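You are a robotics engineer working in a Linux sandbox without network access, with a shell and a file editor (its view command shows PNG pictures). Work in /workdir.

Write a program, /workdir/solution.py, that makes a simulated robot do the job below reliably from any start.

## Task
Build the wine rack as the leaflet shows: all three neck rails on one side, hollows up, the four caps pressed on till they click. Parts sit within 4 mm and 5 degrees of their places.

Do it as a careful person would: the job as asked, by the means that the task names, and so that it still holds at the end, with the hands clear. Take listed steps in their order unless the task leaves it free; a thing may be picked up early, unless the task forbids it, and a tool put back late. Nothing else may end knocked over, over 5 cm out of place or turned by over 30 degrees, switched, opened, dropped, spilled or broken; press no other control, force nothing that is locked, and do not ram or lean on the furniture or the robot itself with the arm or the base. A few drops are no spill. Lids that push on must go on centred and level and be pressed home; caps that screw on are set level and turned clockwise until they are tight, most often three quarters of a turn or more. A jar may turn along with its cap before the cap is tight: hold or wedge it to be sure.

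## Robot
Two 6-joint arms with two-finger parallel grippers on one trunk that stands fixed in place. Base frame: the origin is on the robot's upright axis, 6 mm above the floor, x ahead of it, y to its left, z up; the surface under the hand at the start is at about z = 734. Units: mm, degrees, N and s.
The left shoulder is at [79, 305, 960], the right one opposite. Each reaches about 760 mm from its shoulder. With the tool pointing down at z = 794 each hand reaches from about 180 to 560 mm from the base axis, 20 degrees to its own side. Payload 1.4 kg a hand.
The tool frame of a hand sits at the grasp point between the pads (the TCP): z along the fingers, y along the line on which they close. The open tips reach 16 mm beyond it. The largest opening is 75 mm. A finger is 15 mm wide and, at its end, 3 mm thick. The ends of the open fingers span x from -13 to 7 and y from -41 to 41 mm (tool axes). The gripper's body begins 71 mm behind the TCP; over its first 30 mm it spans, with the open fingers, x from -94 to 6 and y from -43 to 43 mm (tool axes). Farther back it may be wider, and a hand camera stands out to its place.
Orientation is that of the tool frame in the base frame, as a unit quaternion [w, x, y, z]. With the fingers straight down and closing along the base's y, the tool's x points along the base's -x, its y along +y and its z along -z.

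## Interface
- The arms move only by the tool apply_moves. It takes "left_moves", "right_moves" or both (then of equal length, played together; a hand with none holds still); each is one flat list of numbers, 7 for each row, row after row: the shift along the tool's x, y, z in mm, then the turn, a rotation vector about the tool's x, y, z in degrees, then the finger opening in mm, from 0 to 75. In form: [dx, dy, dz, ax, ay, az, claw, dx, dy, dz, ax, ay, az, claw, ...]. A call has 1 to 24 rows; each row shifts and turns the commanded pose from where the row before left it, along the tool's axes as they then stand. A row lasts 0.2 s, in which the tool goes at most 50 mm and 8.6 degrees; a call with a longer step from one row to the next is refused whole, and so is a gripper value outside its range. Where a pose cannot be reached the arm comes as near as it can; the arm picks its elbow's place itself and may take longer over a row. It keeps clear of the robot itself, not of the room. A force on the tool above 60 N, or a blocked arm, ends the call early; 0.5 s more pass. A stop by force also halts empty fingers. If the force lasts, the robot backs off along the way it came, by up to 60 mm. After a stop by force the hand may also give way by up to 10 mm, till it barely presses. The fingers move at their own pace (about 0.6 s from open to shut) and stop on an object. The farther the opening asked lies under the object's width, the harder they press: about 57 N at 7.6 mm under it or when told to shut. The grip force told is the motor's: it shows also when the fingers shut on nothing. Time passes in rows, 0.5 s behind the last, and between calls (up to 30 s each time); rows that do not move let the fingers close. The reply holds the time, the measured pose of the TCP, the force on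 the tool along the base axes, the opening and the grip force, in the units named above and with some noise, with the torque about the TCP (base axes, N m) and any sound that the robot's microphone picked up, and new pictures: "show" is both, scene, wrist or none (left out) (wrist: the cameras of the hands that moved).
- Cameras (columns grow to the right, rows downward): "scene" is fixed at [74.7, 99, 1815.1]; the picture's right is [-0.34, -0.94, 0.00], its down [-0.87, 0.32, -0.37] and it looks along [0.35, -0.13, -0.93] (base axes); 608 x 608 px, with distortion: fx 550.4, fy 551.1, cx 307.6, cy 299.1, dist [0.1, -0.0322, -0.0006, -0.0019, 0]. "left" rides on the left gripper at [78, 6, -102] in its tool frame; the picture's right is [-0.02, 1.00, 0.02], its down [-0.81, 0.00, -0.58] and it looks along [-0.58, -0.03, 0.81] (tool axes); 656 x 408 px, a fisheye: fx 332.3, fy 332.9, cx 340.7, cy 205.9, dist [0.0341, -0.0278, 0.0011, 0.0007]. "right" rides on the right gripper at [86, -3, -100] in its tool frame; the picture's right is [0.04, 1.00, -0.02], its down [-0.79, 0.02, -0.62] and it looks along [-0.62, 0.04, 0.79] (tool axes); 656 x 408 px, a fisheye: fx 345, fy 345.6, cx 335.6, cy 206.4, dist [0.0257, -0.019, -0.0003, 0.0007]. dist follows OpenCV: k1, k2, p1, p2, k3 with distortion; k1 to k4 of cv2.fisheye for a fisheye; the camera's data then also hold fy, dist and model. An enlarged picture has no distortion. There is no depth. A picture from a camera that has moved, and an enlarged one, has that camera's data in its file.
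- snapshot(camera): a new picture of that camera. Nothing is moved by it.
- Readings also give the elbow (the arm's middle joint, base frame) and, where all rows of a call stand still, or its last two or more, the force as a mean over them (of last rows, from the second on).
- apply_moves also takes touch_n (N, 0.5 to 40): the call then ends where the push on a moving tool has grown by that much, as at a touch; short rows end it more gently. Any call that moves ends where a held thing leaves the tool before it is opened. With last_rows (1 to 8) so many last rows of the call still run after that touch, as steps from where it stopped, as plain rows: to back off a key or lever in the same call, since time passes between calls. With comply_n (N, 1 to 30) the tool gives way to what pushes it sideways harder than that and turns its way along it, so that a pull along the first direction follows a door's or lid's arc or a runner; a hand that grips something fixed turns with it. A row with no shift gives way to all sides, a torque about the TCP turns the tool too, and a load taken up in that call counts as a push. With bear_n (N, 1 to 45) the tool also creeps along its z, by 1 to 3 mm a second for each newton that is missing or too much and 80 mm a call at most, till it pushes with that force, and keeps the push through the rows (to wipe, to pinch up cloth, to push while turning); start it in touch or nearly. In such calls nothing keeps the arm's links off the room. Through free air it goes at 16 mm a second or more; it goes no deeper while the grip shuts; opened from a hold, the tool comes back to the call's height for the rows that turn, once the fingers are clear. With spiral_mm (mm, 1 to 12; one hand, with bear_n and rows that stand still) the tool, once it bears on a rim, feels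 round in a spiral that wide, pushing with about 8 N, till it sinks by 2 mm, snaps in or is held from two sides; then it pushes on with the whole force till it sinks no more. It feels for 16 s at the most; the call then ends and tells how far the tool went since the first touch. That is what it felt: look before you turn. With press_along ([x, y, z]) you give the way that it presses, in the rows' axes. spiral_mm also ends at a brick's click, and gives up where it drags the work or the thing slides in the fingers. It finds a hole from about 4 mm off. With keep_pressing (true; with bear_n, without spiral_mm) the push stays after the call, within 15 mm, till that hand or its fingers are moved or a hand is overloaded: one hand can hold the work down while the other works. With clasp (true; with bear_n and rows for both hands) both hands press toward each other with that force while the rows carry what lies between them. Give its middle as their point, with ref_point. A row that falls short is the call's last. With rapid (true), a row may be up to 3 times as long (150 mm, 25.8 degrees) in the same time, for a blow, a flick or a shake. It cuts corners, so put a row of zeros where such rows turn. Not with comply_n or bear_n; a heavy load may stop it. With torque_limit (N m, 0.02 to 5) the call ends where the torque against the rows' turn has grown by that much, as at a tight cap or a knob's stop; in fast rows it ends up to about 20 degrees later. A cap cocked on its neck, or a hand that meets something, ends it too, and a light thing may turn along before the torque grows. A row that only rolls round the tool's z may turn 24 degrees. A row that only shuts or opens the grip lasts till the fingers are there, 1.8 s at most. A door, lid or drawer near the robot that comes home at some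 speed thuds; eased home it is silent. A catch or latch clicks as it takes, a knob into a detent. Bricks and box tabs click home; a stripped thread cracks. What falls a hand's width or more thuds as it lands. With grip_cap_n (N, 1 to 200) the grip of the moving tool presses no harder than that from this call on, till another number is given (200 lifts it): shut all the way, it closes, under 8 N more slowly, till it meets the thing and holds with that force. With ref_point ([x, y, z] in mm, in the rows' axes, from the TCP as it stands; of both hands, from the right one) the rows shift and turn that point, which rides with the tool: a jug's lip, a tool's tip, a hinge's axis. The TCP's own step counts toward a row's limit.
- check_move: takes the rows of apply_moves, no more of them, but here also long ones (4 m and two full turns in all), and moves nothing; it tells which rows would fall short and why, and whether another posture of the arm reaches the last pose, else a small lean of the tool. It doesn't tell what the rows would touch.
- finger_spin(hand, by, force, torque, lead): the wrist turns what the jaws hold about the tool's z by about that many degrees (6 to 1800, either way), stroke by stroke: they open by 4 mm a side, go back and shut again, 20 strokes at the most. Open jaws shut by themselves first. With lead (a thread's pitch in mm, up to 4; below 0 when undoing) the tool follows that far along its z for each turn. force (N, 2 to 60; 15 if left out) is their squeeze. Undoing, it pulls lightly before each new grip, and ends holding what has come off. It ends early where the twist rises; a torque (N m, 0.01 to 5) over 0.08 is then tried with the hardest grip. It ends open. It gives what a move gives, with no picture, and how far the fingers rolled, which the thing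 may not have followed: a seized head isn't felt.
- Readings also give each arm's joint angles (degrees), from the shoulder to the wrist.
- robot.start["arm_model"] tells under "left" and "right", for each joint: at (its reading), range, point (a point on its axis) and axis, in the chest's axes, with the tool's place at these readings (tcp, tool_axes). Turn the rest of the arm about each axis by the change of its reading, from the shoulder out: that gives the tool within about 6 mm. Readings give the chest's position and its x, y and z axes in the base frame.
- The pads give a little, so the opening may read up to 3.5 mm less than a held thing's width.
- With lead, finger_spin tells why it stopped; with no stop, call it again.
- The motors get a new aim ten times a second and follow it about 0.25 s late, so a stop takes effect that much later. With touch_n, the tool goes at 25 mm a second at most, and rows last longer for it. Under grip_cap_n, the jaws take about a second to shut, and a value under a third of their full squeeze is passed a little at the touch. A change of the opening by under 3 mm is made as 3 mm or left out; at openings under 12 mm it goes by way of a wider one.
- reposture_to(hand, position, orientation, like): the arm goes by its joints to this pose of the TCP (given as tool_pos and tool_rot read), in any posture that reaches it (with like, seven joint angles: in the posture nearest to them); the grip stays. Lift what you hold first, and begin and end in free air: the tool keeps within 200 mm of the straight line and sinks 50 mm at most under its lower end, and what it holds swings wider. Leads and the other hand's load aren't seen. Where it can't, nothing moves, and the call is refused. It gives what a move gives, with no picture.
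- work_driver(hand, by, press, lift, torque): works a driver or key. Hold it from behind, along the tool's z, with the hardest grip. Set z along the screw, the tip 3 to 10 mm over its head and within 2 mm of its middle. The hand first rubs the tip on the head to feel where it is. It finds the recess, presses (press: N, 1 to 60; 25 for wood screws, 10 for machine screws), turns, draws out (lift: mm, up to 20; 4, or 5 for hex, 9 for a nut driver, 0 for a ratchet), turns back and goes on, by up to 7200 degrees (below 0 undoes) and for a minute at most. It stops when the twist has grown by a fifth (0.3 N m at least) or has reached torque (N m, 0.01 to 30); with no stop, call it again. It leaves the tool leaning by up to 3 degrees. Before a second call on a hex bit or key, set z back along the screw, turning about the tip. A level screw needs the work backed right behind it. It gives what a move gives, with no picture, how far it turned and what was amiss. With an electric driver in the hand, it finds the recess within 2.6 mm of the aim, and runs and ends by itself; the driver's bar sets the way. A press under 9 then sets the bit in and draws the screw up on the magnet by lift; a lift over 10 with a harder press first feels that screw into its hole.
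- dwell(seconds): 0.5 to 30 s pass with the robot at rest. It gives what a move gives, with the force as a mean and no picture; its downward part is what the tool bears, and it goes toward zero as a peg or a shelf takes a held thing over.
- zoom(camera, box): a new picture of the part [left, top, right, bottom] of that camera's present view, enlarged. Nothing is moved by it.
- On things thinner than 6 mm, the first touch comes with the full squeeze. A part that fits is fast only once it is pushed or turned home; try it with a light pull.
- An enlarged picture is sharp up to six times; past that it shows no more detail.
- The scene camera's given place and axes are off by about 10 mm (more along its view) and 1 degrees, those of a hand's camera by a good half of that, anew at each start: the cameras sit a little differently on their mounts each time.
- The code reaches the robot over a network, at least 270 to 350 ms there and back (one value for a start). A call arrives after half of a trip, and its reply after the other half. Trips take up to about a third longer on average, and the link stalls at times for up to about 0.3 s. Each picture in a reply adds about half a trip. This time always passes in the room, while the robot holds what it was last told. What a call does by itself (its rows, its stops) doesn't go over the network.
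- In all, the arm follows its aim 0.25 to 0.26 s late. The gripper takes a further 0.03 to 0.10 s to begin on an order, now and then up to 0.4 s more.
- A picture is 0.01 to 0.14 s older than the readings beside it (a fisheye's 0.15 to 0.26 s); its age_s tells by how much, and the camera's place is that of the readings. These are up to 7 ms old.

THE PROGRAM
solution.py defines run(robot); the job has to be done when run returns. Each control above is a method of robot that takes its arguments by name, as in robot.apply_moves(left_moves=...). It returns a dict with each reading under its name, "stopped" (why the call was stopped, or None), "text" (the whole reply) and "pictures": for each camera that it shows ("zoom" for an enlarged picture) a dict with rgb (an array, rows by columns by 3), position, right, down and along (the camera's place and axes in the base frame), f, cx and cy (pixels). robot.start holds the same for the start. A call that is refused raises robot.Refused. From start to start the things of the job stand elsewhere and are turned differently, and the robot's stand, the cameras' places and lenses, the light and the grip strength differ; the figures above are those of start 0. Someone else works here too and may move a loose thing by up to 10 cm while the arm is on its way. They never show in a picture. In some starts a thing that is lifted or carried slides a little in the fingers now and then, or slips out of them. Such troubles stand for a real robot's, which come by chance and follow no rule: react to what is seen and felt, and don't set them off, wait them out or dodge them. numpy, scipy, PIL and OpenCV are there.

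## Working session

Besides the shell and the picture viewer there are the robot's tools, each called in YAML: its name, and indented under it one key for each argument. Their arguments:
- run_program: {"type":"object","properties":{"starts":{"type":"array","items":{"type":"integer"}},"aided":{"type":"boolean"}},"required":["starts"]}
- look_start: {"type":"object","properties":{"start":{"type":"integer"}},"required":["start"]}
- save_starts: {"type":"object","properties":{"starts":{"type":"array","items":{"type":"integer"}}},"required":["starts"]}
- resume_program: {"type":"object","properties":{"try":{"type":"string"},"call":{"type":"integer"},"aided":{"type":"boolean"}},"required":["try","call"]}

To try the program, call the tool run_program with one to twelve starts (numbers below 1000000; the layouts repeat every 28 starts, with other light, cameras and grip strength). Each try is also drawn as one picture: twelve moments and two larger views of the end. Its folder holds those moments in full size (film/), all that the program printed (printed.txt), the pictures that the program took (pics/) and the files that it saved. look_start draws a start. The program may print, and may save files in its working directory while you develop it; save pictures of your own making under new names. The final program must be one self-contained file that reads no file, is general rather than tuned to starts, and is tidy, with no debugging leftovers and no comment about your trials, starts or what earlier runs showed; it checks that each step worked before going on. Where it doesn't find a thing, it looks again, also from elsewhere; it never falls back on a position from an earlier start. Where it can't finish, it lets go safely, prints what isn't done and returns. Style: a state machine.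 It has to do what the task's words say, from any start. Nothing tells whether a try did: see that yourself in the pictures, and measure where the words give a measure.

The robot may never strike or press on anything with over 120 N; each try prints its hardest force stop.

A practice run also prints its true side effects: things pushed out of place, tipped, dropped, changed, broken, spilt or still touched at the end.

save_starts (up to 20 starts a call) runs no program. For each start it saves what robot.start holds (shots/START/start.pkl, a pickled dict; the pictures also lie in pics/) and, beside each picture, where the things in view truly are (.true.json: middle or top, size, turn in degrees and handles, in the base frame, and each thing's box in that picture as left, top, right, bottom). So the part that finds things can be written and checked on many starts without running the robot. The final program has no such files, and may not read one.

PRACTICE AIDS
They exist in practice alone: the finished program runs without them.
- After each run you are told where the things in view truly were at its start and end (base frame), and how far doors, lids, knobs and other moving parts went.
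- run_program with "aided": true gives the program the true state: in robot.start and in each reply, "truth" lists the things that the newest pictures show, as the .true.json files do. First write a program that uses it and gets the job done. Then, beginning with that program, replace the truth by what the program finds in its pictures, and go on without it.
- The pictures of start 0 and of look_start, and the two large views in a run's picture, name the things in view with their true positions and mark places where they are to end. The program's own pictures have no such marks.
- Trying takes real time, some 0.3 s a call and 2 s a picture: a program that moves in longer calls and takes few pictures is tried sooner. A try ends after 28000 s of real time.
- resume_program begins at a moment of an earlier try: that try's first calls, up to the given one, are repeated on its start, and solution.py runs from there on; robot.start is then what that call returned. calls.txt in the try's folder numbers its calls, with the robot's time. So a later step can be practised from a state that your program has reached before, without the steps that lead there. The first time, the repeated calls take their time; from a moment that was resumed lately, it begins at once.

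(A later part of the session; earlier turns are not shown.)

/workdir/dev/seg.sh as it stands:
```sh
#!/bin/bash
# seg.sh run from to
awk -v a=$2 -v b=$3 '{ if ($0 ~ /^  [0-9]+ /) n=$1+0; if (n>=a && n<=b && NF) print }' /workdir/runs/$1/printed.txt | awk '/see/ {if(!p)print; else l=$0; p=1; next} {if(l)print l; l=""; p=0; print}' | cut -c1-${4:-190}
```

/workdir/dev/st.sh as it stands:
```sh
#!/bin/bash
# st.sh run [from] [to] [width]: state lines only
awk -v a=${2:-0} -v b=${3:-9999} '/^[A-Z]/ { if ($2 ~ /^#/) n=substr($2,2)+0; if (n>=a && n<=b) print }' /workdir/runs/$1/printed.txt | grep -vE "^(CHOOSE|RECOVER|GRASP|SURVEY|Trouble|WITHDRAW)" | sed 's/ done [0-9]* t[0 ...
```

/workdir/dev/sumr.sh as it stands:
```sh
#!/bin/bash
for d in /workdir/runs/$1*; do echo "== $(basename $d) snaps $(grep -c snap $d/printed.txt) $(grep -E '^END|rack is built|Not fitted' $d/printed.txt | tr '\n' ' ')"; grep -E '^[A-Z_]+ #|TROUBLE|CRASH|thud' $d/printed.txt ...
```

run_program:
  starts: [274,275,276,277,278,279,280,281,282,283,284,290]

```text
start 274: the program ran to its end; ended at 2136 s after 887 calls; force stops 0; side effects: none; picture: runs/047_start274/film.png
truly, at the start (base frame, mm): wine rack base middle [474.0, 76.0, 770.0], turned -2.0 degrees; neck rail middle [294.0, 236.0, 751.0], turned -93.0 degrees; bottle rail middle [533.0, 403.0, 751.0], turned -96.0 degrees; rack upright middle [448.0, -122.0, 802.0], turned 92.0 degrees; rack upright middle [444.0, -179.0, 802.0], turned -91.0 degrees; rack upright middle [475.0, -201.0, 802.0], turned -42.0 degrees; rack upright middle [448.0, -260.0, 802.0], turned -146.0 degrees; neck rail middle [649.0, 378.0, 751.0], turned 73.0 degrees; bottle rail middle [582.0, 338.0, 751.0], turned -111.0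 degrees; rack upright middle [501.0, -116.0, 802.0], turned -130.0 degrees; rack upright middle [503.0, -151.0, 802.0], turned -133.0 degrees; rack upright middle [518.0, -233.0, 802.0], turned -115.0 degrees; rack upright middle [509.0, -292.0, 802.0], turned -93.0 degrees; neck rail middle [470.0, 361.0, 751.0], turned 93.0 degrees; bottle rail middle [416.0, 417.0, 751.0], turned 90.0 degrees; side tie middle [252.0, -356.0, 740.0], turned -104.0 degrees
truly, at the end (base frame, mm): wine rack base middle [398.0, 106.0, 770.0], turned -36.0 degrees; neck rail middle [354.0, 45.0, 962.0], turned -36.0 degrees; bottle rail middle [443.0, 166.0, 865.0], turned 144.0 degrees; rack upright middle [527.0, 104.0, 843.0], turned 130.0 degrees; rack upright middle [358.0, 228.0, 843.0], turned -46.0 degrees; rack upright middle [438.0, -17.0, 843.0], turned -14.0 degrees; rack upright middle [269.0, 107.0, 843.0], turned -89.0 degrees; neck rail middle [353.0, 45.0, 768.0], turned 144.0 degrees; bottle rail middle [443.0, 166.0, 962.0], turned 144.0 degrees; rack upright middle [527.0, 104.0, 941.0], turned -122.0 degrees; rack upright middle [358.0, 228.0, 941.0], turned -100.0 degrees; rack upright middle [438.0, -17.0, 941.0], turned -91.0 degrees; rack upright middle [269.0, 107.0, 941.0], turned -37.0 degrees; neck rail middle [353.0, 45.0, 865.0], turned -36.0 degrees; bottle rail middle [442.0, 166.0, 768.0], turned -37.0 degrees; side tie middle [483.0, 43.0, 984.0], turned 54.0 degrees

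start 275: the program ran to its end; ended at 2738 s after 1088 calls; force stops 0; side effects: none; picture: runs/047_start275/film.png
truly, at the start (base frame, mm): wine rack base middle [531.0, 77.0, 776.0], turned 92.0 degrees; neck rail middle [245.0, 303.0, 753.0], turned 99.0 degrees; bottle rail middle [415.0, 431.0, 753.0], turned -80.0 degrees; rack upright middle [567.0, -119.0, 813.0], turned 57.0 degrees; rack upright middle [559.0, -164.0, 813.0], turned 29.0 degrees; rack upright middle [568.0, -266.0, 813.0], turned 80.0 degrees; rack upright middle [562.0, -314.0, 813.0], turned -87.0 degrees; neck rail middle [545.0, 444.0, 753.0], turned -89.0 degrees; bottle rail middle [499.0, 386.0, 753.0], turned -91.0 degrees; rack upright middle [636.0, -121.0, 813.0], turned -161.0 degrees; rack upright middle [621.0, -202.0, 813.0], turned -163.0 degrees; rack upright middle [633.0, -251.0, 813.0], turned 14.0 degrees; rack upright middle [628.0, -293.0, 813.0], turned -142.0 degrees; neck rail middle [375.0, 410.0, 753.0], turned -81.0 degrees; bottle rail middle [292.0, 395.0, 753.0], turned -84.0 degrees; side tie middle [350.0, -259.0, 741.0], turned -88.0 degrees
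truly, at the end (base frame, mm): wine rack base middle [401.0, 95.0, 776.0], turned 69.0 degrees; neck rail middle [481.0, 64.0, 885.0], turned 69.0 degrees; bottle rail middle [320.0, 126.0, 998.0], turned -111.0 degrees; rack upright middle [525.0, 176.0, 860.0], turned 86.0 degrees; rack upright middle [364.0, 239.0, 860.0], turned 83.0 degrees; rack upright middle [438.0, -50.0, 860.0], turned 104.0 degrees; rack upright middle [276.0, 13.0, 860.0], turned -35.0 degrees; neck rail middle [481.0, 64.0, 998.0], turned -111.0 degrees; bottle rail middle [320.0, 126.0, 885.0], turned 69.0 degrees; rack upright middle [525.0, 177.0, 973.0], turned -142.0 degrees; rack upright middle [437.0, -49.0, 973.0], turned -151.0 degrees; rack upright middle [364.0, 239.0, 973.0], turned 78.0 degrees; rack upright middle [276.0, 13.0, 973.0], turned -99.0 degrees; neck rail middle [482.0, 63.0, 773.0], turned 69.0 degrees; bottle rail middle [320.0, 126.0, 773.0], turned 69.0 degrees; side tie middle [357.0, -18.0, 1023.0], turned -21.0 degrees

start 276: the program ran to its end; ended at 331 s after 120 calls; force stops 0; side effects: rack body is still touched; picture: runs/047_start276/film.png
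truly, at the start (base frame, mm): wine rack base middle [483.0, 60.0, 770.0], turned 110.0 degrees; neck rail middle [318.0, 81.0, 748.0], turned -82.0 degrees; bottle rail middle [423.0, 348.0, 748.0], turned -84.0 degrees; rack upright middle [509.0, -132.0, 805.0], turned -134.0 degrees; rack upright middle [496.0, -209.0, 805.0], turned -138.0 degrees; rack upright middle [495.0, -250.0, 805.0], turned 147.0 degrees; rack upright middle [500.0, -304.0, 805.0], turned 76.0 degrees; neck rail middle [368.0, 453.0, 748.0], turned -88.0 degrees; bottle rail middle [540.0, 430.0, 748.0], turned -87.0 degrees; rack upright middle [561.0, -118.0, 805.0], turned 148.0 degrees; rack upright middle [579.0, -219.0, 805.0], turned -15.0 degrees; rack upright middle [582.0, -270.0, 805.0], turned -157.0 degrees; rack upright middle [561.0, -321.0, 805.0], turned -137.0 degrees; neck rail middle [494.0, 380.0, 748.0], turned -85.0 degrees; bottle rail middle [645.0, 413.0, 748.0], turned -105.0 degrees; side tie middle [344.0, -277.0, 737.0], turned -89.0 degrees
truly, at the end (base frame, mm): wine rack base middle [383.0, 47.0, 770.0], turned 99.0 degrees; neck rail middle [300.0, 410.0, 748.0], turned 100.0 degrees; bottle rail middle [423.0, 348.0, 748.0], turned -84.0 degrees; rack upright middle [509.0, -132.0, 805.0], turned -134.0 degrees; rack upright middle [496.0, -209.0, 805.0], turned -138.0 degrees; rack upright middle [495.0, -250.0, 805.0], turned 147.0 degrees; rack upright middle [500.0, -304.0, 805.0], turned 76.0 degrees; neck rail middle [368.0, 453.0, 748.0], turned -88.0 degrees; bottle rail middle [540.0, 430.0, 748.0], turned -87.0 degrees; rack upright middle [561.0, -118.0, 805.0], turned 148.0 degrees; rack upright middle [579.0, -219.0, 805.0],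 turned -15.0 degrees; rack upright middle [582.0, -270.0, 805.0], turned -157.0 degrees; rack upright middle [561.0, -321.0, 805.0], turned -137.0 degrees; neck rail middle [494.0, 380.0, 748.0], turned -85.0 degrees; bottle rail middle [644.0, 413.0, 755.0], turned -105.0 degrees; side tie middle [344.0, -277.0, 737.0], turned -89.0 degrees

start 277: the program ran to its end; ended at 2070 s after 867 calls; force stops 0; side effects: none; picture: runs/047_start277/film.png
truly, at the start (base frame, mm): wine rack base middle [478.0, 85.0, 779.0], turned -177.0 degrees; neck rail middle [631.0, 365.0, 757.0], turned -105.0 degrees; bottle rail middle [330.0, 447.0, 757.0], turned -96.0 degrees; rack upright middle [441.0, -132.0, 814.0], turned 43.0 degrees; rack upright middle [461.0, -162.0, 814.0], turned 159.0 degrees; rack upright middle [443.0, -223.0, 814.0], turned -157.0 degrees; rack upright middle [438.0, -288.0, 814.0], turned 118.0 degrees; neck rail middle [539.0, 382.0, 757.0], turned -104.0 degrees; bottle rail middle [585.0, 408.0, 757.0], turned -103.0 degrees; rack upright middle [502.0, -129.0, 814.0], turned 38.0 degrees; rack upright middle [517.0, -176.0, 814.0], turned -89.0 degrees; rack upright middle [503.0, -255.0, 814.0], turned 48.0 degrees; rack upright middle [497.0, -292.0, 814.0], turned -92.0 degrees; neck rail middle [459.0, 335.0, 757.0], turned 75.0 degrees; bottle rail middle [399.0, 389.0, 757.0], turned -96.0 degrees; side tie middle [273.0, 66.0, 746.0], turned 79.0 degrees
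truly, at the end (base frame, mm): wine rack base middle [371.0, 72.0, 779.0], turned 165.0 degrees; neck rail middle [349.0, -8.0, 884.0], turned 165.0 degrees; bottle rail middle [393.0, 152.0, 884.0], turned 165.0 degrees; rack upright middle [505.0, 121.0, 860.0], turned 77.0 degrees; rack upright middle [461.0, -39.0, 860.0], turned -137.0 degrees; rack upright middle [281.0, 183.0, 860.0], turned -104.0 degrees; rack upright middle [237.0, 22.0, 860.0], turned -174.0 degrees; neck rail middle [349.0, -8.0, 991.0], turned 165.0 degrees; bottle rail middle [393.0, 152.0, 991.0], turned 165.0 degrees; rack upright middle [505.0, 121.0, 968.0], turned 45.0 degrees; rack upright middle [461.0, -38.0, 968.0], turned -75.0 degrees; rack upright middle [237.0, 22.0, 968.0], turned 107.0 degrees; rack upright middle [281.0, 182.0, 968.0], turned -63.0 degrees; neck rail middle [349.0, -8.0, 776.0], turned -15.0 degrees; bottle rail middle [393.0, 152.0, 776.0], turned 165.0 degrees; side tie middle [483.0, 41.0, 1015.0], turned 75.0 degrees

start 278: the program ran to its end; ended at 2142 s after 837 calls; force stops 0; side effects: none; picture: runs/047_start278/film.png
truly, at the start (base frame, mm): wine rack base middle [427.0, 146.0, 771.0], turned -72.0 degrees; neck rail middle [164.0, 364.0, 749.0], turned -79.0 degrees; bottle rail middle [229.0, 434.0, 749.0], turned 106.0 degrees; rack upright middle [445.0, -96.0, 808.0], turned -95.0 degrees; rack upright middle [473.0, -133.0, 808.0], turned -143.0 degrees; rack upright middle [506.0, -218.0, 808.0], turned 81.0 degrees; rack upright middle [538.0, -244.0, 808.0], turned 39.0 degrees; neck rail middle [332.0, 475.0, 749.0], turned 102.0 degrees; bottle rail middle [388.0, 473.0, 749.0], turned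 -73.0 degrees; rack upright middle [500.0, -43.0, 808.0], turned 88.0 degrees; rack upright middle [521.0, -85.0, 808.0], turned -42.0 degrees; rack upright middle [546.0, -169.0, 808.0], turned -176.0 degrees; rack upright middle [589.0, -227.0, 808.0], turned -129.0 degrees; neck rail middle [278.0, 457.0, 749.0], turned -74.0 degrees; bottle rail middle [456.0, 560.0, 749.0], turned -69.0 degrees; side tie middle [256.0, -88.0, 737.0], turned -76.0 degrees
truly, at the end (base frame, mm): wine rack base middle [362.0, 146.0, 771.0], turned -74.0 degrees; neck rail middle [445.0, 170.0, 879.0], turned 106.0 degrees; bottle rail middle [280.0, 122.0, 768.0], turned 106.0 degrees; rack upright middle [411.0, 285.0, 855.0], turned -37.0 degrees; rack upright middle [478.0, 55.0, 855.0], turned -128.0 degrees; rack upright middle [246.0, 237.0, 855.0], turned 166.0 degrees; rack upright middle [314.0, 7.0, 855.0], turned 70.0 degrees; neck rail middle [445.0, 170.0, 768.0], turned -74.0 degrees; bottle rail middle [280.0, 122.0, 991.0], turned 106.0 degrees; rack upright middle [411.0, 285.0, 966.0], turned 122.0 degrees; rack upright middle [478.0, 55.0, 966.0], turned -22.0 degrees; rack upright middle [313.0, 6.0, 966.0], turned -138.0 degrees; rack upright middle [247.0, 237.0, 966.0], turned -64.0 degrees; neck rail middle [445.0, 170.0, 991.0], turned 106.0 degrees; bottle rail middle [280.0, 122.0, 879.0], turned 106.0 degrees; side tie middle [329.0, 261.0, 1015.0], turned 16.0 degrees

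start 279: the program ran to its end; ended at 2605 s after 1032 calls; force stops 0; side effects: none; picture: runs/047_start279/film.png
truly, at the start (base frame, mm): wine rack base middle [450.0, 179.0, 785.0], turned -62.0 degrees; neck rail middle [263.0, 466.0, 765.0], turned -76.0 degrees; bottle rail middle [426.0, 466.0, 765.0], turned -91.0 degrees; rack upright middle [456.0, -41.0, 817.0], turned -105.0 degrees; rack upright middle [466.0, -88.0, 817.0], turned -62.0 degrees; rack upright middle [485.0, -122.0, 817.0], turned -123.0 degrees; rack upright middle [500.0, -174.0, 817.0], turned -24.0 degrees; neck rail middle [226.0, 374.0, 765.0], turned 96.0 degrees; bottle rail middle [382.0, 498.0, 765.0], turned -87.0 degrees; rack upright middle [522.0, 0.0, 817.0], turned 168.0 degrees; rack upright middle [518.0, -45.0, 817.0], turned 126.0 degrees; rack upright middle [566.0, -90.0, 817.0], turned -77.0 degrees; rack upright middle [559.0, -182.0, 817.0], turned 110.0 degrees; neck rail middle [322.0, 489.0, 765.0], turned 104.0 degrees; bottle rail middle [525.0, 514.0, 765.0], turned -71.0 degrees; side tie middle [262.0, -29.0, 755.0], turned 95.0 degrees
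truly, at the end (base frame, mm): wine rack base middle [376.0, 151.0, 785.0], turned -57.0 degrees; neck rail middle [440.0, 192.0, 980.0], turned 122.0 degrees; bottle rail middle [312.0, 111.0, 980.0], turned 123.0 degrees; rack upright middle [383.0, 282.0, 859.0], turned -37.0 degrees; rack upright middle [498.0, 102.0, 859.0], turned -33.0 degrees; rack upright middle [254.0, 200.0, 859.0], turned -82.0 degrees; rack upright middle [369.0, 21.0, 859.0], turned -4.0 degrees; neck rail middle [441.0, 192.0, 782.0], turned 123.0 degrees; bottle rail middle [312.0, 111.0, 881.0], turned 123.0 degrees; rack upright middle [383.0, 282.0, 958.0], turned -152.0 degrees; rack upright middle [254.0, 200.0, 958.0], turned 166.0 degrees; rack upright middle [497.0, 102.0, 958.0], turned -49.0 degrees; rack upright middle [369.0, 21.0, 958.0], turned 130.0 degrees; neck rail middle [440.0, 193.0, 881.0], turned -58.0 degrees; bottle rail middle [312.0, 110.0, 782.0], turned 123.0 degrees; side tie middle [319.0, 241.0, 1002.0], turned -148.0 degrees

start 280: the program ran to its end; ended at 2015 s after 807 calls; force stops 0; side effects: none; picture: runs/047_start280/film.png
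truly, at the start (base frame, mm): wine rack base middle [449.0, -85.0, 769.0], turned 171.0 degrees; neck rail middle [327.0, 251.0, 750.0], turned 79.0 degrees; bottle rail middle [525.0, 303.0, 750.0], turned -109.0 degrees; rack upright middle [361.0, -239.0, 801.0], turned -77.0 degrees; rack upright middle [336.0, -273.0, 801.0], turned -86.0 degrees; rack upright middle [312.0, -302.0, 801.0], turned 180.0 degrees; rack upright middle [288.0, -358.0, 801.0], turned 76.0 degrees; neck rail middle [419.0, 295.0, 750.0], turned -114.0 degrees; bottle rail middle [455.0, 265.0, 750.0], turned 66.0 degrees; rack upright middle [400.0, -264.0, 801.0], turned 81.0 degrees; rack upright middle [379.0, -312.0, 801.0], turned 131.0 degrees; rack upright middle [367.0, -349.0, 801.0], turned 162.0 degrees; rack upright middle [348.0, -384.0, 801.0], turned 164.0 degrees; neck rail middle [561.0, 239.0, 750.0], turned 76.0 degrees; bottle rail middle [595.0, 126.0, 750.0], turned -105.0 degrees; side tie middle [201.0, -264.0, 739.0], turned -105.0 degrees
truly, at the end (base frame, mm): wine rack base middle [380.0, -29.0, 769.0], turned 139.0 degrees; neck rail middle [430.0, 28.0, 766.0], turned 139.0 degrees; bottle rail middle [330.0, -85.0, 962.0], turned 139.0 degrees; rack upright middle [509.0, -42.0, 843.0], turned -90.0 degrees; rack upright middle [409.0, -155.0, 843.0], turned -78.0 degrees; rack upright middle [251.0, -16.0, 843.0], turned -171.0 degrees; rack upright middle [351.0, 97.0, 843.0], turned 151.0 degrees; neck rail middle [430.0, 28.0, 962.0], turned 139.0 degrees; bottle rail middle [331.0, -85.0, 864.0], turned -41.0 degrees; rack upright middle [351.0, 98.0, 940.0], turned 150.0 degrees; rack upright middle [409.0, -154.0, 940.0], turned 163.0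 degrees; rack upright middle [252.0, -16.0, 940.0], turned -60.0 degrees; rack upright middle [509.0, -42.0, 940.0], turned -143.0 degrees; neck rail middle [430.0, 28.0, 864.0], turned -41.0 degrees; bottle rail middle [330.0, -85.0, 766.0], turned 139.0 degrees; side tie middle [459.0, -98.0, 984.0], turned -131.0 degrees

start 281: the program ran to its end; ended at 2140 s after 849 calls; force stops 3, the hardest at 64 N; side effects: none; picture: runs/047_start281/film.png
truly, at the start (base frame, mm): wine rack base middle [611.0, 2.0, 783.0], turned -168.0 degrees; neck rail middle [216.0, 456.0, 763.0], turned -80.0 degrees; bottle rail middle [544.0, 390.0, 763.0], turned -85.0 degrees; rack upright middle [353.0, -178.0, 816.0], turned 172.0 degrees; rack upright middle [363.0, -260.0, 816.0], turned -17.0 degrees; rack upright middle [391.0, -280.0, 816.0], turned -90.0 degrees; rack upright middle [401.0, -338.0, 816.0], turned 118.0 degrees; neck rail middle [421.0, 199.0, 763.0], turned -18.0 degrees; bottle rail middle [369.0, 379.0, 763.0], turned -91.0 degrees; rack upright middle [410.0, -192.0, 816.0], turned -103.0 degrees; rack upright middle [438.0, -214.0, 816.0], turned 86.0 degrees; rack upright middle [437.0, -280.0, 816.0], turned 152.0 degrees; rack upright middle [457.0, -314.0, 816.0], turned -26.0 degrees; neck rail middle [458.0, 357.0, 763.0], turned 96.0 degrees; bottle rail middle [499.0, 387.0, 763.0], turned -82.0 degrees; side tie middle [220.0, -184.0, 752.0], turned 88.0 degrees
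truly, at the end (base frame, mm): wine rack base middle [363.0, 16.0, 783.0], turned 161.0 degrees; neck rail middle [336.0, -58.0, 983.0], turned 161.0 degrees; bottle rail middle [388.0, 89.0, 983.0], turned -19.0 degrees; rack upright middle [286.0, 126.0, 859.0], turned -152.0 degrees; rack upright middle [234.0, -22.0, 859.0], turned 46.0 degrees; rack upright middle [440.0, -94.0, 859.0], turned 127.0 degrees; neck rail middle [337.0, -57.0, 780.0], turned -19.0 degrees; bottle rail middle [389.0, 89.0, 881.0], turned 161.0 degrees; rack upright middle [286.0, 125.0, 960.0], turned -54.0 degrees; rack upright middle [234.0, -22.0, 960.0], turned 165.0 degrees; rack upright middle [439.0, -94.0, 960.0], turned 37.0 degrees; neck rail middle [337.0, -57.0, 881.0], turned 161.0 degrees; bottle rail middle [389.0, 89.0, 780.0], turned 161.0 degrees; side tie middle [260.0, 52.0, 1005.0], turned 70.0 degrees; side tie middle [465.0, -20.0, 1005.0], turned -109.0 degrees; end cap middle [439.0, -94.0, 1022.0], turned -80.0 degrees

start 282: the program ran to its end; ended at 1997 s after 828 calls; force stops 0; side effects: none; picture: runs/047_start282/film.png
truly, at the start (base frame, mm): wine rack base middle [447.0, 75.0, 784.0], turned 176.0 degrees; neck rail middle [523.0, 392.0, 763.0], turned -101.0 degrees; bottle rail middle [398.0, 377.0, 763.0], turned 73.0 degrees; rack upright middle [387.0, -149.0, 817.0], turned -114.0 degrees; rack upright middle [401.0, -186.0, 817.0], turned -117.0 degrees; rack upright middle [390.0, -233.0, 817.0], turned 42.0 degrees; rack upright middle [348.0, -294.0, 817.0], turned 21.0 degrees; neck rail middle [346.0, 482.0, 763.0], turned 88.0 degrees; bottle rail middle [468.0, 407.0, 763.0], turned -98.0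 degrees; rack upright middle [459.0, -148.0, 817.0], turned -19.0 degrees; rack upright middle [429.0, -212.0, 817.0], turned -39.0 degrees; rack upright middle [436.0, -247.0, 817.0], turned 77.0 degrees; rack upright middle [410.0, -299.0, 817.0], turned 140.0 degrees; neck rail middle [579.0, 366.0, 763.0], turned -102.0 degrees; bottle rail middle [612.0, 322.0, 763.0], turned -103.0 degrees; side tie middle [264.0, -216.0, 752.0], turned -99.0 degrees
truly, at the end (base frame, mm): wine rack base middle [374.0, 95.0, 784.0], turned 141.0 degrees; neck rail middle [423.0, 157.0, 781.0], turned 141.0 degrees; bottle rail middle [325.0, 34.0, 883.0], turned -39.0 degrees; rack upright middle [411.0, -35.0, 861.0], turned -95.0 degrees; rack upright middle [337.0, 226.0, 861.0], turned -82.0 degrees; rack upright middle [510.0, 88.0, 861.0], turned 70.0 degrees; rack upright middle [239.0, 103.0, 861.0], turned 92.0 degrees; neck rail middle [424.0, 157.0, 883.0], turned -39.0 degrees; bottle rail middle [325.0, 33.0, 986.0], turned 141.0 degrees; rack upright middle [337.0, 226.0, 963.0], turned -11.0 degrees; rack upright middle [411.0, -35.0, 963.0], turned -1.0 degrees; rack upright middle [509.0, 88.0, 963.0], turned 113.0 degrees; rack upright middle [239.0, 102.0, 963.0], turned -154.0 degrees; neck rail middle [423.0, 157.0, 986.0], turned 141.0 degrees; bottle rail middle [325.0, 33.0, 781.0], turned 141.0 degrees; side tie middle [288.0, 164.0, 1008.0], turned -128.0 degrees

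start 283: the program ran to its end; ended at 1869 s after 774 calls; force stops 0; side effects: none; picture: runs/047_start283/film.png
truly, at the start (base frame, mm): wine rack base middle [399.0, 99.0, 769.0], turned 86.0 degrees; neck rail middle [540.0, 396.0, 749.0], turned -86.0 degrees; bottle rail middle [318.0, 395.0, 749.0], turned -95.0 degrees; rack upright middle [449.0, -105.0, 801.0], turned 99.0 degrees; rack upright middle [469.0, -206.0, 801.0], turned -171.0 degrees; rack upright middle [495.0, -248.0, 801.0], turned -61.0 degrees; rack upright middle [511.0, -285.0, 801.0], turned 78.0 degrees; neck rail middle [440.0, 461.0, 749.0], turned -91.0 degrees; bottle rail middle [495.0, 453.0, 749.0], turned -86.0 degrees; rack upright middle [506.0, -103.0, 801.0], turned -146.0 degrees; rack upright middle [524.0, -185.0, 801.0], turned -80.0 degrees; rack upright middle [552.0, -230.0, 801.0], turned 167.0 degrees; rack upright middle [568.0, -263.0, 801.0], turned -142.0 degrees; neck rail middle [367.0, 398.0, 749.0], turned -95.0 degrees; bottle rail middle [231.0, 416.0, 749.0], turned -88.0 degrees; side tie middle [335.0, -190.0, 738.0], turned 25.0 degrees
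truly, at the end (base frame, mm): wine rack base middle [337.0, 94.0, 769.0], turned 86.0 degrees; neck rail middle [413.0, 89.0, 865.0], turned 86.0 degrees; bottle rail middle [261.0, 100.0, 766.0], turned 86.0 degrees; rack upright middle [421.0, 195.0, 843.0], turned 132.0 degrees; rack upright middle [253.0, -7.0, 843.0], turned -145.0 degrees; rack upright middle [405.0, -18.0, 843.0], turned -30.0 degrees; rack upright middle [268.0, 206.0, 843.0], turned 151.0 degrees; neck rail middle [413.0, 89.0, 964.0], turned 86.0 degrees; bottle rail middle [261.0, 100.0, 865.0], turned 86.0 degrees; rack upright middle [406.0, -18.0, 942.0], turned -125.0 degrees; rack upright middle [253.0, -7.0, 942.0], turned -43.0 degrees; rack upright middle [420.0, 195.0, 942.0], turned -154.0 degrees; rack upright middle [268.0, 206.0, 942.0], turned -84.0 degrees; neck rail middle [413.0, 89.0, 766.0], turned 86.0 degrees; bottle rail middle [261.0, 100.0, 964.0], turned 86.0 degrees; side tie middle [330.0, -12.0, 986.0], turned -4.0 degrees

start 284: the program ran to its end; ended at 2210 s after 915 calls; force stops 0; side effects: none; picture: runs/047_start284/film.png
truly, at the start (base frame, mm): wine rack base middle [421.0, 178.0, 773.0], turned -4.0 degrees; neck rail middle [314.0, 458.0, 751.0], turned -101.0 degrees; bottle rail middle [510.0, 455.0, 751.0], turned -102.0 degrees; rack upright middle [473.0, -35.0, 807.0], turned -32.0 degrees; rack upright middle [480.0, -77.0, 807.0], turned 158.0 degrees; rack upright middle [448.0, -135.0, 807.0], turned -48.0 degrees; rack upright middle [439.0, -214.0, 807.0], turned 141.0 degrees; neck rail middle [392.0, 481.0, 751.0], turned -103.0 degrees; bottle rail middle [577.0, 446.0, 751.0], turned -90.0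 degrees; rack upright middle [546.0, -61.0, 807.0], turned -101.0 degrees; rack upright middle [541.0, -98.0, 807.0], turned -37.0 degrees; rack upright middle [511.0, -187.0, 807.0], turned 108.0 degrees; rack upright middle [508.0, -243.0, 807.0], turned 8.0 degrees; neck rail middle [461.0, 441.0, 751.0], turned -100.0 degrees; bottle rail middle [656.0, 555.0, 751.0], turned 81.0 degrees; side tie middle [357.0, 25.0, 740.0], turned -177.0 degrees
truly, at the end (base frame, mm): wine rack base middle [395.0, 159.0, 773.0], turned 18.0 degrees; neck rail middle [420.0, 82.0, 770.0], turned -162.0 degrees; bottle rail middle [370.0, 236.0, 875.0], turned -162.0 degrees; rack upright middle [528.0, 117.0, 852.0], turned -13.0 degrees; rack upright middle [262.0, 201.0, 852.0], turned -142.0 degrees; rack upright middle [478.0, 272.0, 852.0], turned 3.0 degrees; neck rail middle [420.0, 82.0, 980.0], turned -162.0 degrees; bottle rail middle [370.0, 236.0, 770.0], turned 18.0 degrees; rack upright middle [478.0, 271.0, 957.0], turned -64.0 degrees; rack upright middle [528.0, 117.0, 957.0], turned -29.0 degrees; rack upright middle [262.0, 201.0, 957.0], turned 176.0 degrees; rack upright middle [312.0, 47.0, 957.0], turned 47.0 degrees; neck rail middle [420.0, 82.0, 875.0], turned -162.0 degrees; bottle rail middle [370.0, 236.0, 980.0], turned 18.0 degrees; side tie middle [287.0, 124.0, 1004.0], turned -72.0 degrees; side tie middle [503.0, 194.0, 1004.0], turned -72.0 degrees

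start 290: the program ran to its end; ended at 2156 s after 846 calls; force stops 0; side effects: none; picture: runs/047_start290/film.png
truly, at the start (base frame, mm): wine rack base middle [387.0, 30.0, 771.0], turned -106.0 degrees; neck rail middle [317.0, 394.0, 750.0], turned -113.0 degrees; bottle rail middle [361.0, 366.0, 750.0], turned -110.0 degrees; rack upright middle [351.0, -198.0, 805.0], turned 100.0 degrees; rack upright middle [333.0, -254.0, 805.0], turned 100.0 degrees; rack upright middle [336.0, -292.0, 805.0], turned 58.0 degrees; rack upright middle [343.0, -347.0, 805.0], turned -56.0 degrees; neck rail middle [461.0, 343.0, 750.0], turned -110.0 degrees; bottle rail middle [528.0, 291.0, 750.0], turned -105.0 degrees; rack upright middle [398.0, -182.0, 805.0], turned -170.0 degrees; rack upright middle [388.0, -229.0, 805.0], turned 107.0 degrees; rack upright middle [384.0, -290.0, 805.0], turned 70.0 degrees; rack upright middle [401.0, -346.0, 805.0], turned -80.0 degrees; neck rail middle [406.0, 341.0, 750.0], turned -107.0 degrees; bottle rail middle [583.0, 283.0, 750.0], turned -103.0 degrees; side tie middle [218.0, 63.0, 739.0], turned -102.0 degrees
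truly, at the end (base frame, mm): wine rack base middle [387.0, 30.0, 771.0], turned -106.0 degrees; neck rail middle [465.0, 8.0, 872.0], turned 74.0 degrees; bottle rail middle [310.0, 52.0, 768.0], turned 74.0 degrees; rack upright middle [341.0, 160.0, 849.0], turned 126.0 degrees; rack upright middle [279.0, -57.0, 849.0], turned 135.0 degrees; rack upright middle [496.0, 116.0, 849.0], turned 72.0 degrees; rack upright middle [434.0, -101.0, 849.0], turned -26.0 degrees; neck rail middle [465.0, 8.0, 768.0], turned 74.0 degrees; bottle rail middle [310.0, 52.0, 872.0], turned 74.0 degrees; rack upright middle [434.0, -101.0, 954.0], turned -144.0 degrees; rack upright middle [341.0, 160.0, 954.0], turned 153.0 degrees; rack upright middle [280.0, -57.0, 954.0], turned 127.0 degrees; rack upright middle [496.0, 116.0, 954.0], turned -39.0 degrees; neck rail middle [465.0, 8.0, 977.0], turned -106.0 degrees; bottle rail middle [311.0, 52.0, 977.0], turned 74.0 degrees; side tie middle [419.0, 138.0, 1000.0], turned -16.0 degrees
```

```bash
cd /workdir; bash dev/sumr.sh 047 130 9
```

```text
== 047_start274 snaps 4 The rack is built. END t3588 cpu211 
== 047_start275 snaps 4 The rack is built. END t4353 cpu369 
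CHOOSE #162 done 0 t830 
SEARCH #162 done 0 t830 
CHOOSE #217 done 1 t1007 
SEARCH #217 done 1 t1007 
CARRY #762 done 13 t2805 
TROUBLE stopped in row 5 (right hand): the held thing left the tool; the commanded pose is now the measured one ['carry', 'travel'
CHOOSE #766 done 13 t2810 
SEARCH #766 done 13 t2810 
GRASP #1016 done 19 t4075 
== 047_start276 snaps 0 END t646 cpu75 
GRASP #106 done 0 t624 
CRASH Traceback (most recent call last):
== 047_start277 snaps 4 The rack is built. END t3264 cpu202 
== 047_start278 snaps 4 The rack is built. END t3592 cpu238 
== 047_start279 snaps 4 The rack is built. END t4012 cpu245 
GRASP #82 done 0 t550 
TROUBLE the cap does not show between the fingers ['grasp', 'straddle']
CHOOSE #88 done 0 t572 
SEARCH #88 done 0 t572 
== 047_start280 snaps 4 The rack is built. END t3516 cpu221 
CHOOSE #198 done 1 t938 
SEARCH #198 done 1 t938 
CARRY #548 done 12 t2148 
TROUBLE stopped in row 5 (left hand): the held thing left the tool; the commanded pose is now the measured one ['carry', 'travel',
CHOOSE #552 done 12 t2159 
SEARCH #552 done 12 t2159 
== 047_start281 snaps 4 The rack is built. END t4057 cpu335 
SET_DOWN #155 done 0 t814 
TROUBLE stopped in row 3 (left hand): the force on the tool passed its limit at 63 N (the readings are from after the stop); the c
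SET_DOWN #163 done 0 t853 
TROUBLE stopped in row 5 (left hand): the force on the tool passed its limit at 63 N (the readings are from after the stop); the c
SET_DOWN #170 done 0 t882 
TROUBLE stopped in row 6 (left hand): the force on the tool passed its limit at 64 N (the readings are from after the stop); the c
CHOOSE #197 done 0 t1005 
SEARCH #197 done 0 t1005 
CARRY #659 done 14 t2776 
== 047_start282 snaps 4 The rack is built. END t3418 cpu188 
== 047_start283 snaps 4 The rack is built. END t3260 cpu203 
SLIDE_BASE #45 done 0 t396 
TROUBLE the base is not where it was ['slide_base']
CHOOSE #52 done 0 t438 
FIND_RACK #52 done 0 t438 
== 047_start284 snaps 4 The rack is built. END t3631 cpu236 
CHOOSE #793 done 17 t2968 
SEARCH #793 done 17 t2968 
== 047_start290 snaps 4 The rack is built. END t3763 cpu229 
CHOOSE #120 done 0 t736 
SEARCH #120 done 0 t736 
```

```bash
cd /workdir && bash dev/st.sh 047_start276 0 999 150 | tail -8; bash dev/seg.sh 047_start276 100 125 170 | tail -50
```

```text
REACH #46 left neck rail cost 2 tilt 5 lean 0 at [4.4 -0.0 23.3] from [318.9 81.4 730.8] to spot [300.9 410.0 730.8]
CARRY #58 
SET_DOWN #63 
RELEASE #66 
SLIDE_BASE #70 
REACH #101 left bottle rail cost 10 tilt 40 lean -8 at [-5.1 -0.1 20.2] from [646.1 412.9 731.4] to spot [582.3 244.1 731.4]
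CRASH Traceback (most recent call last):
END t646 cpu75
    see base(0,0.80)[-0.7 0.4 -0.6 -0.0 -0.1 -0.0] bottle rail(496,0.89)[-0.3 -0.2 -0.2 0.0 -0.1 -0.1] low: s1.0308
  113 l3 gap39.0 F[-0.3 -0.6 0.2] grip[0.4 -1.7 -29.7 -0.1 0.3 -0.0] 
  114 l4 gap39.0 F[-8.2 -0.3 1.2] grip[-1.0 -1.7 -18.0 -0.1 0.1 -0.1] 
  115 l4 gap39.0 F[-0.1 -0.6 1.0] grip[-2.9 -0.8 -4.5 0.4 -0.3 -0.0] 
  116 l4 gap30.0 F[-0.1 -0.3 0.7] grip[-2.4 -0.5 -4.2 0.3 -0.2 0.2] 
  117 l3 gap30.0 F[-9.3 -0.3 1.4] grip[-0.5 -0.7 -0.2 -0.1 -0.1 0.0] 
  118 l4 gap22.2 F[-3.4 -0.2 1.2] grip[-0.5 -0.5 0.3 -0.2 -0.3 0.0] 
  119 l4 gap22.2 F[2.9 -0.3 -3.0] goal[177.4 32.1 6.9 -7.4 -0.7 16.2] 
  120 l2 gap22.2 F[1.8 0.1 -2.9] goal[177.4 32.1 6.9 -7.4 -0.7 16.2] 
    see base(0,0.80)[0.2 0.1 0.9 0.1 -0.0 0.0] bottle rail(720,0.43)[0.9 -0.4 2.2 -0.5 -0.2 -0.2] low: b5(720,0.43) s1.0306
    see base(0,0.80)[0.3 0.1 1.0 0.1 -0.0 -0.0] bottle rail(542,0.47)[0.1 -0.7 8.2 -0.1 -0.1 0.4] low: b5(542,0.47) s1.0307
CRASH Traceback (most recent call last):
  File "solution.py", line 2359, in run
    else: _real_run(robot)
          ~~~~~~~~~^^^^^^^
  File "solution.py", line 2274, in run
    job.run(job.survey)
    ~~~~~~~^^^^^^^^^^^^
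  File "solution.py", line 1834, in run
    state = state()
  File "solution.py", line 2343, in g
    try: return f(job, *a)
                ~^^^^^^^^^
  File "solution.py", line 2067, in grasp
    if not self.look(side, part):
           ~~~~~~~~~^^^^^^^^^^^^
  File "solution.py", line 1865, in look
    share = self.track(self.view(side), part)[part][1]
            ~~~~~~~~~~^^^^^^^^^^^^^^^^^^^^^^^
  File "solution.py", line 1855, in track
    agreement = self.world.track(view, [self.base, *parts] if rack_in_view else [*parts])
  File "solution.py", line 853, in track
    best = max(best, fit({**best.guesses, part: guess}), key=lambda trial: trial.score)
                     ~~~^^^^^^^^^^^^^^^^^^^^^^^^^^^^^^^
  File "solution.py", line 842, in fit
    agreement = self.observe(view, max((guess.drift for guess in guesses.values()), default=0))
  File "solution.py", line 2313, in _obs
    A = _observe(w, view, *a, **k)
  File "solution.py", line 825, in observe
    information = self.settle(view, outline, prior, blur, min(blur, final))
  File "solution.py", line 864, in settle
    offset, trust = view.edges_across(outline.uv, outline.direction, round(2.5 * first_blur + 1))
                    ~~~~~~~~~~~~~~~~~^^^^^^^^^^^^^^^^^^^^^^^^^^^^^^^^^^^^^^^^^^^^^^^^^^^^^^^^^^^^
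  File "solution.py", line 492, in edges_across
    profile = np.mean([cv2.remap(colour, (line + k * spacing * direction[:, None]).astype(np.float32), None,
                       ~~~~~~~~~^^^^^^^^^^^^^^^^^^^^^^^^^^^^^^^^^^^^^^^^^^^^^^^^^^^^^^^^^^^^^^^^^^^^^^^^^^^^
                                 cv2.INTER_CUBIC, borderMode=cv2.BORDER_REPLICATE) for k in range(-2, 3)], 0)
                                 ^^^^^^^^^^^^^^^^^^^^^^^^^^^^^^^^^^^^^^^^^^^^^^^^^
cv2.error: OpenCV(4.12.0) /io/opencv/modules/imgproc/src/imgwarp.cpp:1703: error: (-215:Assertion failed) !_map1.empty() in function 'remap'
END t646 cpu75
```

```bash
cd /workdir && bash dev/seg.sh 047_start281 128 200 170 | head -110
```

```text
  128 r2 gap28.1 F[0.2 0.1 -1.6] 
    see base(740,0.93)[0.3 -0.2 0.2 0.1 -0.0 -0.0] low: s0.9739
  129 r13 gap28.1 F[-0.7 -0.5 -2.2] 
  130 r13 gap28.1 F[-2.8 0.5 -2.4] 
  131 r13 gap28.1 F[2.7 -3.0 2.7] 
  132 r12 gap28.1 F[0.2 0.7 -0.5] 
CHOOSE #132 done 0 t730 
REACH #132 done 0 t734 left bottle rail cost 18 tilt 5 lean 16 at [96.9 0.7 22.0] from [545.4 389.3 746.9] to spot [576.9 98.8 746.9]
  133 l4 gap37.0 F[-0.1 -0.1 -0.3] grip[-346.5 -242.7 -115.7 20.1 -27.0 9.6] 
  134 l14 gap37.0 F[-4.6 0.8 -1.3] grip[-286.2 -146.9 -107.7 14.9 -23.6 7.8] 
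  135 l14 gap37.0 F[5.5 1.2 -0.3] grip[-143.1 -29.3 -66.0 4.2 -11.2 3.3] 
  136 l13 gap37.0 F[-5.2 -2.2 0.3] grip[-0.2 4.8 -51.1 -0.0 -0.2 -0.4] 
  137 l2 gap37.0 F[-3.5 -1.8 0.3] grip[-0.2 4.8 -51.1 -0.0 -0.2 -0.4] 
    see base(25,0.91)[0.1 0.5 -0.4 0.1 -0.1 0.1] bottle rail(503,0.91)[1.0 0.3 0.2 -0.1 -0.0 0.2] low: n1(76,0.19) s0.9738
GRASP #137 done 0 t748 
  138 l4 gap37.0 F[-3.9 -1.9 1.3] grip[1.6 5.1 -35.8 -0.1 -0.1 -0.1] 
  139 l2 gap37.0 F[-2.0 -0.9 0.9] grip[1.8 5.0 -35.8 -0.1 -0.1 -0.1] 
    see base(8,0.83)[-0.4 0.2 -0.1 0.0 -0.0 -0.0] bottle rail(472,0.89)[0.3 0.3 0.1 -0.0 -0.0 -0.1] low: n1(74,0.19) s0.9738 D1=0.4
  140 l3 gap37.0 F[0.1 0.3 1.2] grip[1.1 4.4 -30.2 -0.0 0.3 0.2] 
  141 l4 gap37.0 F[-1.4 0.2 1.6] grip[-1.3 2.4 -16.3 0.1 0.3 0.4] 
  142 l4 gap37.0 F[0.1 -0.3 0.0] grip[0.6 1.2 -4.9 0.1 -0.2 -0.3] 
  143 l4 gap31.1 F[-2.0 -0.5 0.3] grip[0.5 1.8 -5.1 0.1 -0.2 -0.1] 
  144 l3 gap31.1 F[-0.2 0.4 1.7] grip[0.2 0.3 -1.5 0.1 -0.2 -0.1] 
  145 l3 gap31.1 F[2.1 1.2 0.1] grip[-0.8 0.1 1.9 -0.3 0.0 0.1] 
  146 l3 gap31.1 F[3.7 1.3 -1.9] grip[-0.6 -0.5 1.6 -0.1 0.0 0.1] 
  147 l3 gap31.1 F[0.3 0.4 -0.9] grip[-0.3 -0.0 -0.4 -0.0 -0.0 -0.2] 
  148 l4 gap21.1 F[0.5 0.1 -0.1] grip[-0.2 -0.3 -0.3 0.1 -0.0 -0.2] 
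  149 l4 gap21.1 F[1.0 0.3 -3.3] goal[91.1 -277.7 8.8 -13.4 9.9 -71.9] 
  150 l2 gap21.1 F[0.5 0.6 -2.7] goal[91.1 -277.8 8.8 -13.4 9.9 -71.9] 
    see base(0,0.80)[-0.2 -0.8 0.0 0.0 -0.0 -0.1] bottle rail(138,0.89)[-1.4 0.6 3.6 -0.3 -0.2 -0.4] low: s0.9738 D1=0.8
CARRY #150 done 0 t772 
  151 l14 gap21.1 F[-0.4 -0.6 -1.8] goal[101.6 -205.3 159.5 -12.9 8.8 -75.0] 
  152 l14 gap21.1 F[-6.6 2.0 -6.2] goal[130.3 -54.1 281.6 -13.7 7.6 -81.5] 
  153 l14 gap21.1 F[-5.5 3.9 -1.7] goal[35.5 -13.9 167.3 -4.7 3.8 -39.5] 
  154 l14 gap21.1 F[-1.7 0.7 3.4] goal[-3.1 0.7 35.0 0.0 0.6 0.1] 
  155 l2 gap21.1 F[0.5 -0.0 3.7] goal[-3.1 0.7 35.2 0.0 0.8 0.1] 
    see base(532,0.87)[-0.8 -0.5 -0.6 -0.0 -0.0 -0.1] bottle rail(152,0.98)[-0.3 -0.3 -1.4 0.2 -0.5 0.2] low: n1(560,0.04) s0.9738 D1=0.8
SET_DOWN #155 done 0 t814 
  156 l12 gap21.1 F[-1.1 0.7 29.4] goal[0.8 -1.2 22.6 0.1 -0.1 0.2] 
  157 l9 gap21.1 F[3.1 -1.2 54.4] goal[2.4 -1.0 18.0 -0.0 -0.2 0.1] 
  158 l9 gap21.1 F[-1.7 0.1 16.3] goal[-3.4 -0.2 28.9 0.0 1.0 0.1] stops so far: 1, the hardest at 63 N stopped in row 3 (left hand): the force on the tool passed its lim
TROUBLE stopped in row 3 (left hand): the force on the tool passed its limit at 63 N (the readings are from after the stop); the commanded pose is now the measured one ['
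Trouble: stopped in row 3 (left hand): the force on the tool passed its limit at 63 N (the readings are from after the stop); the commanded pose is now the measured one.
RECOVER #158 done 0 t834 
  159 l3 gap21.1 F[-1.1 0.3 16.6] goal[-3.5 -0.1 28.9 0.0 1.0 0.1] stops so far: 1, the hardest at 63 N 
  160 r3 gap28.1 F[-0.5 -0.3 -1.7] stops so far: 1, the hardest at 63 N 
  161 l2 gap21.1 F[-1.3 0.9 16.4] goal[-3.5 -0.1 28.9 0.0 1.0 0.1] stops so far: 1, the hardest at 63 N 
    see base(541,0.83)[-2.5 0.2 -1.2 -0.0 0.1 -0.0] bottle rail(117,0.80)[-0.0 -0.0 2.5 0.0 -0.4 0.0] low: n1(560,0.03) s0.9739 D1=3.6
    see base(541,0.83)[-2.5 0.2 -1.2 -0.0 0.1 -0.0] bottle rail(117,0.79)[0.4 -0.4 1.6 -0.1 -1.0 0.2] low: n1(560,0.03) s0.9739 D1=3.6
CARRY #161 done 0 t843 
  162 l5 gap21.1 F[5.0 -1.2 18.7] goal[-4.0 -0.3 33.0 -0.0 1.1 0.1] stops so far: 1, the hardest at 63 N 
  163 l2 gap21.1 F[4.3 -1.1 18.9] goal[-4.0 -0.1 33.0 -0.0 1.1 0.1] stops so far: 1, the hardest at 63 N 
    see base(541,0.82)[-0.7 -0.2 -0.3 -0.0 0.0 -0.1] bottle rail(117,0.89)[0.0 -0.1 -0.6 0.1 -0.4 0.0] low: n1(557,0.06) s0.9740 D1=6.4
SET_DOWN #163 done 0 t853 
  164 l11 gap21.1 F[-1.2 1.1 43.2] goal[0.7 -1.4 20.8 -0.2 -0.6 0.1] stops so far: 1, the hardest at 63 N 
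  165 l9 gap21.1 F[1.3 0.0 17.7] goal[-4.1 -0.4 32.9 -0.1 0.9 0.2] stops so far: 2, the hardest at 63 N stopped in row 5 (left hand): the force on the tool passed its lim
TROUBLE stopped in row 5 (left hand): the force on the tool passed its limit at 63 N (the readings are from after the stop); the commanded pose is now the measured one ['
Trouble: stopped in row 5 (left hand): the force on the tool passed its limit at 63 N (the readings are from after the stop); the commanded pose is now the measured one.
RECOVER #165 done 0 t864 
  166 l3 gap21.1 F[0.5 -0.2 17.5] goal[-4.2 0.1 32.7 -0.1 0.8 0.1] stops so far: 2, the hardest at 63 N 
  167 r3 gap28.1 F[-0.2 1.6 -1.6] stops so far: 2, the hardest at 63 N 
  168 l2 gap21.1 F[0.3 0.2 16.6] goal[-4.2 0.1 32.7 -0.1 0.8 0.1] stops so far: 2, the hardest at 63 N 
    see base(539,0.84)[0.2 -0.2 -0.4 0.1 0.1 -0.1] bottle rail(117,0.89)[0.1 -0.0 -0.4 -0.0 -0.3 0.0] low: n1(557,0.06) s0.9741 D1=9.2
CARRY #168 done 0 t873 
  169 l5 gap21.1 F[4.6 -0.6 19.9] goal[-3.8 0.1 33.1 0.0 0.9 0.1] stops so far: 2, the hardest at 63 N 
  170 l2 gap21.1 F[4.5 -0.7 20.0] goal[-3.7 0.2 33.0 0.0 0.9 0.0] stops so far: 2, the hardest at 63 N 
    see base(538,0.86)[-0.0 -0.6 -0.3 -0.0 0.0 -0.0] bottle rail(117,0.89)[-0.0 -0.0 -0.5 0.0 -0.2 0.0] low: n1(555,0.09) s0.9742 D1=12.0
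SET_DOWN #170 done 0 t882 
  171 l11 gap21.1 F[6.7 -2.2 44.7] goal[1.1 -1.3 21.8 -0.3 -0.1 0.0] stops so far: 2, the hardest at 63 N 
  172 l9 gap21.1 F[0.1 -0.1 19.1] goal[-4.2 -0.9 33.3 -0.5 1.1 0.1] stops so far: 3, the hardest at 64 N stopped in row 6 (left hand): the force on the tool passed its li
TROUBLE stopped in row 6 (left hand): the force on the tool passed its limit at 64 N (the readings are from after the stop); the commanded pose is now the measured one ['
Trouble: stopped in row 6 (left hand): the force on the tool passed its limit at 64 N (the readings are from after the stop); the commanded pose is now the measured one.
RECOVER #172 done 0 t893 
  173 l3 gap21.1 F[-0.4 -0.1 18.6] goal[-4.2 -0.5 33.5 -0.4 1.2 0.1] stops so far: 3, the hardest at 64 N 
  174 r3 gap28.1 F[0.4 1.7 -2.3] stops so far: 3, the hardest at 64 N 
  175 l2 gap21.1 F[-0.3 0.1 18.9] goal[-4.2 -0.5 33.5 -0.4 1.2 0.1] stops so far: 3, the hardest at 64 N 
    see base(537,0.89)[0.6 0.1 -0.3 0.0 0.0 0.0] bottle rail(117,0.89)[0.0 0.0 -0.5 0.0 -0.3 -0.0] low: n1(552,0.02) s0.9743 D1=14.8
CARRY #175 done 0 t901 
  176 l14 gap21.1 F[1.8 -1.4 -0.8] goal[345.7 224.9 203.9 16.5 5.6 -95.8] stops so far: 3, the hardest at 64 N 
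  177 l14 gap21.1 F[-1.3 -0.5 2.3] goal[294.1 157.2 275.8 27.8 7.8 -84.5] stops so far: 3, the hardest at 64 N 
  178 l14 gap21.1 F[-3.4 -0.2 -0.1] goal[97.6 120.5 116.7 10.5 2.1 -37.8] stops so far: 3, the hardest at 64 N 
  179 l14 gap21.1 F[0.7 -0.4 0.5] goal[0.5 -4.8 24.3 -1.4 -0.2 -0.1] stops so far: 3, the hardest at 64 N 
  180 l2 gap21.1 F[0.4 -0.1 0.0] goal[0.5 -4.8 24.2 -1.4 -0.2 -0.1] stops so far: 3, the hardest at 64 N 
    see base(0,0.80)[-0.4 1.7 -1.5 0.1 0.1 0.2] bottle rail(117,0.98)[0.1 -0.0 0.1 -0.0 -0.0 -0.0] low: s0.9743 D1=17.5
SET_DOWN #180 done 0 t954 
  181 l9 gap21.1 F[1.4 -0.5 -1.0] goal[-0.7 -1.6 5.2 -0.3 0.1 0.0] stops so far: 3, the hardest at 64 N 
  182 l3 gap21.1 F[-2.0 0.2 0.6] goal[0.1 0.7 3.2 -0.1 0.0 -0.2] stops so far: 3, the hardest at 64 N 
  183 l4 gap21.1 F[1.6 0.9 8.0] goal[-2.5 1.1 1.0 0.4 0.7 -0.0] stops so far: 3, the hardest at 64 N 
RELEASE #183 done 0 t964 
  184 l4 gap21.1 F[1.8 -2.0 19.4] goal[-3.2 -0.1 -0.5 -0.1 0.3 0.1] stops so far: 3, the hardest at 64 N 
  185 l4 gap36.7 F[1.9 -0.6 19.1] goal[-3.7 6.0 -1.1 1.4 -0.1 0.5] stops so far: 3, the hardest at 64 N 
WITHDRAW #185 done 0 t970 
  186 l6 gap37.0 F[-0.0 0.3 -2.8] grip[2.6 9.2 -30.1 -0.8 -0.5 0.8] stops so far: 3, the hardest at 64 N 
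  187 l2 gap37.0 F[-0.4 0.2 -1.6] grip[2.4 9.3 -30.1 -0.8 -0.5 0.8] stops so far: 3, the hardest at 64 N 
    see base(0,0.80)[-0.3 -0.6 -0.4 0.0 0.0 -0.1] bottle rail(461,0.87)[1.8 -4.2 -0.0 -0.0 0.0 -0.5] low: s0.9742 D1=17.5
CHOOSE #187 done 0 t974 
CHECK #187 done 0 t974 
  188 l16 gap37.0 F[2.2 0.7 -1.0] stops so far: 3, the hardest at 64 N 
  189 l16 gap37.0 F[-1.4 0.3 -1.4] stops so far: 3, the hardest at 64 N 
  190 l4 gap75.1 F[-0.2 0.1 -0.0] stops so far: 3, the hardest at 64 N 
  191 l2 gap75.1 F[-0.5 0.0 -0.0] stops so far: 3, the hardest at 64 N 
    see base(564,0.98)[0.7 -0.7 0.5 0.0 -0.1 -0.1] low: n1(493,0.08) s0.9741
    see base(564,0.98)[0.7 -0.7 0.6 0.0 -0.1 -0.1] low: s0.9742
  192 l12 gap75.1 F[-3.5 2.4 -0.6] stops so far: 3, the hardest at 64 N 
  193 l11 gap75.1 F[-2.6 1.6 -0.3] stops so far: 3, the hardest at 64 N 
  194 l2 gap75.1 F[-2.5 1.0 -0.8] stops so far: 3, the hardest at 64 N 
    see base(683,0.98)[-0.3 -0.7 0.2 0.0 0.0 -0.1] low: s0.9741
    see base(684,0.98)[-0.3 -0.6 0.3 0.0 0.1 -0.1] low: s0.9741
CHOOSE #194 done 0 t992 
REACH #194 done 0 t995 left neck rail cost 3 tilt 0 lean 0 at [4.2 -0.0 22.5] from [417.2 146.7 746.6] to seat [338.6 -57.6 764.1]
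```

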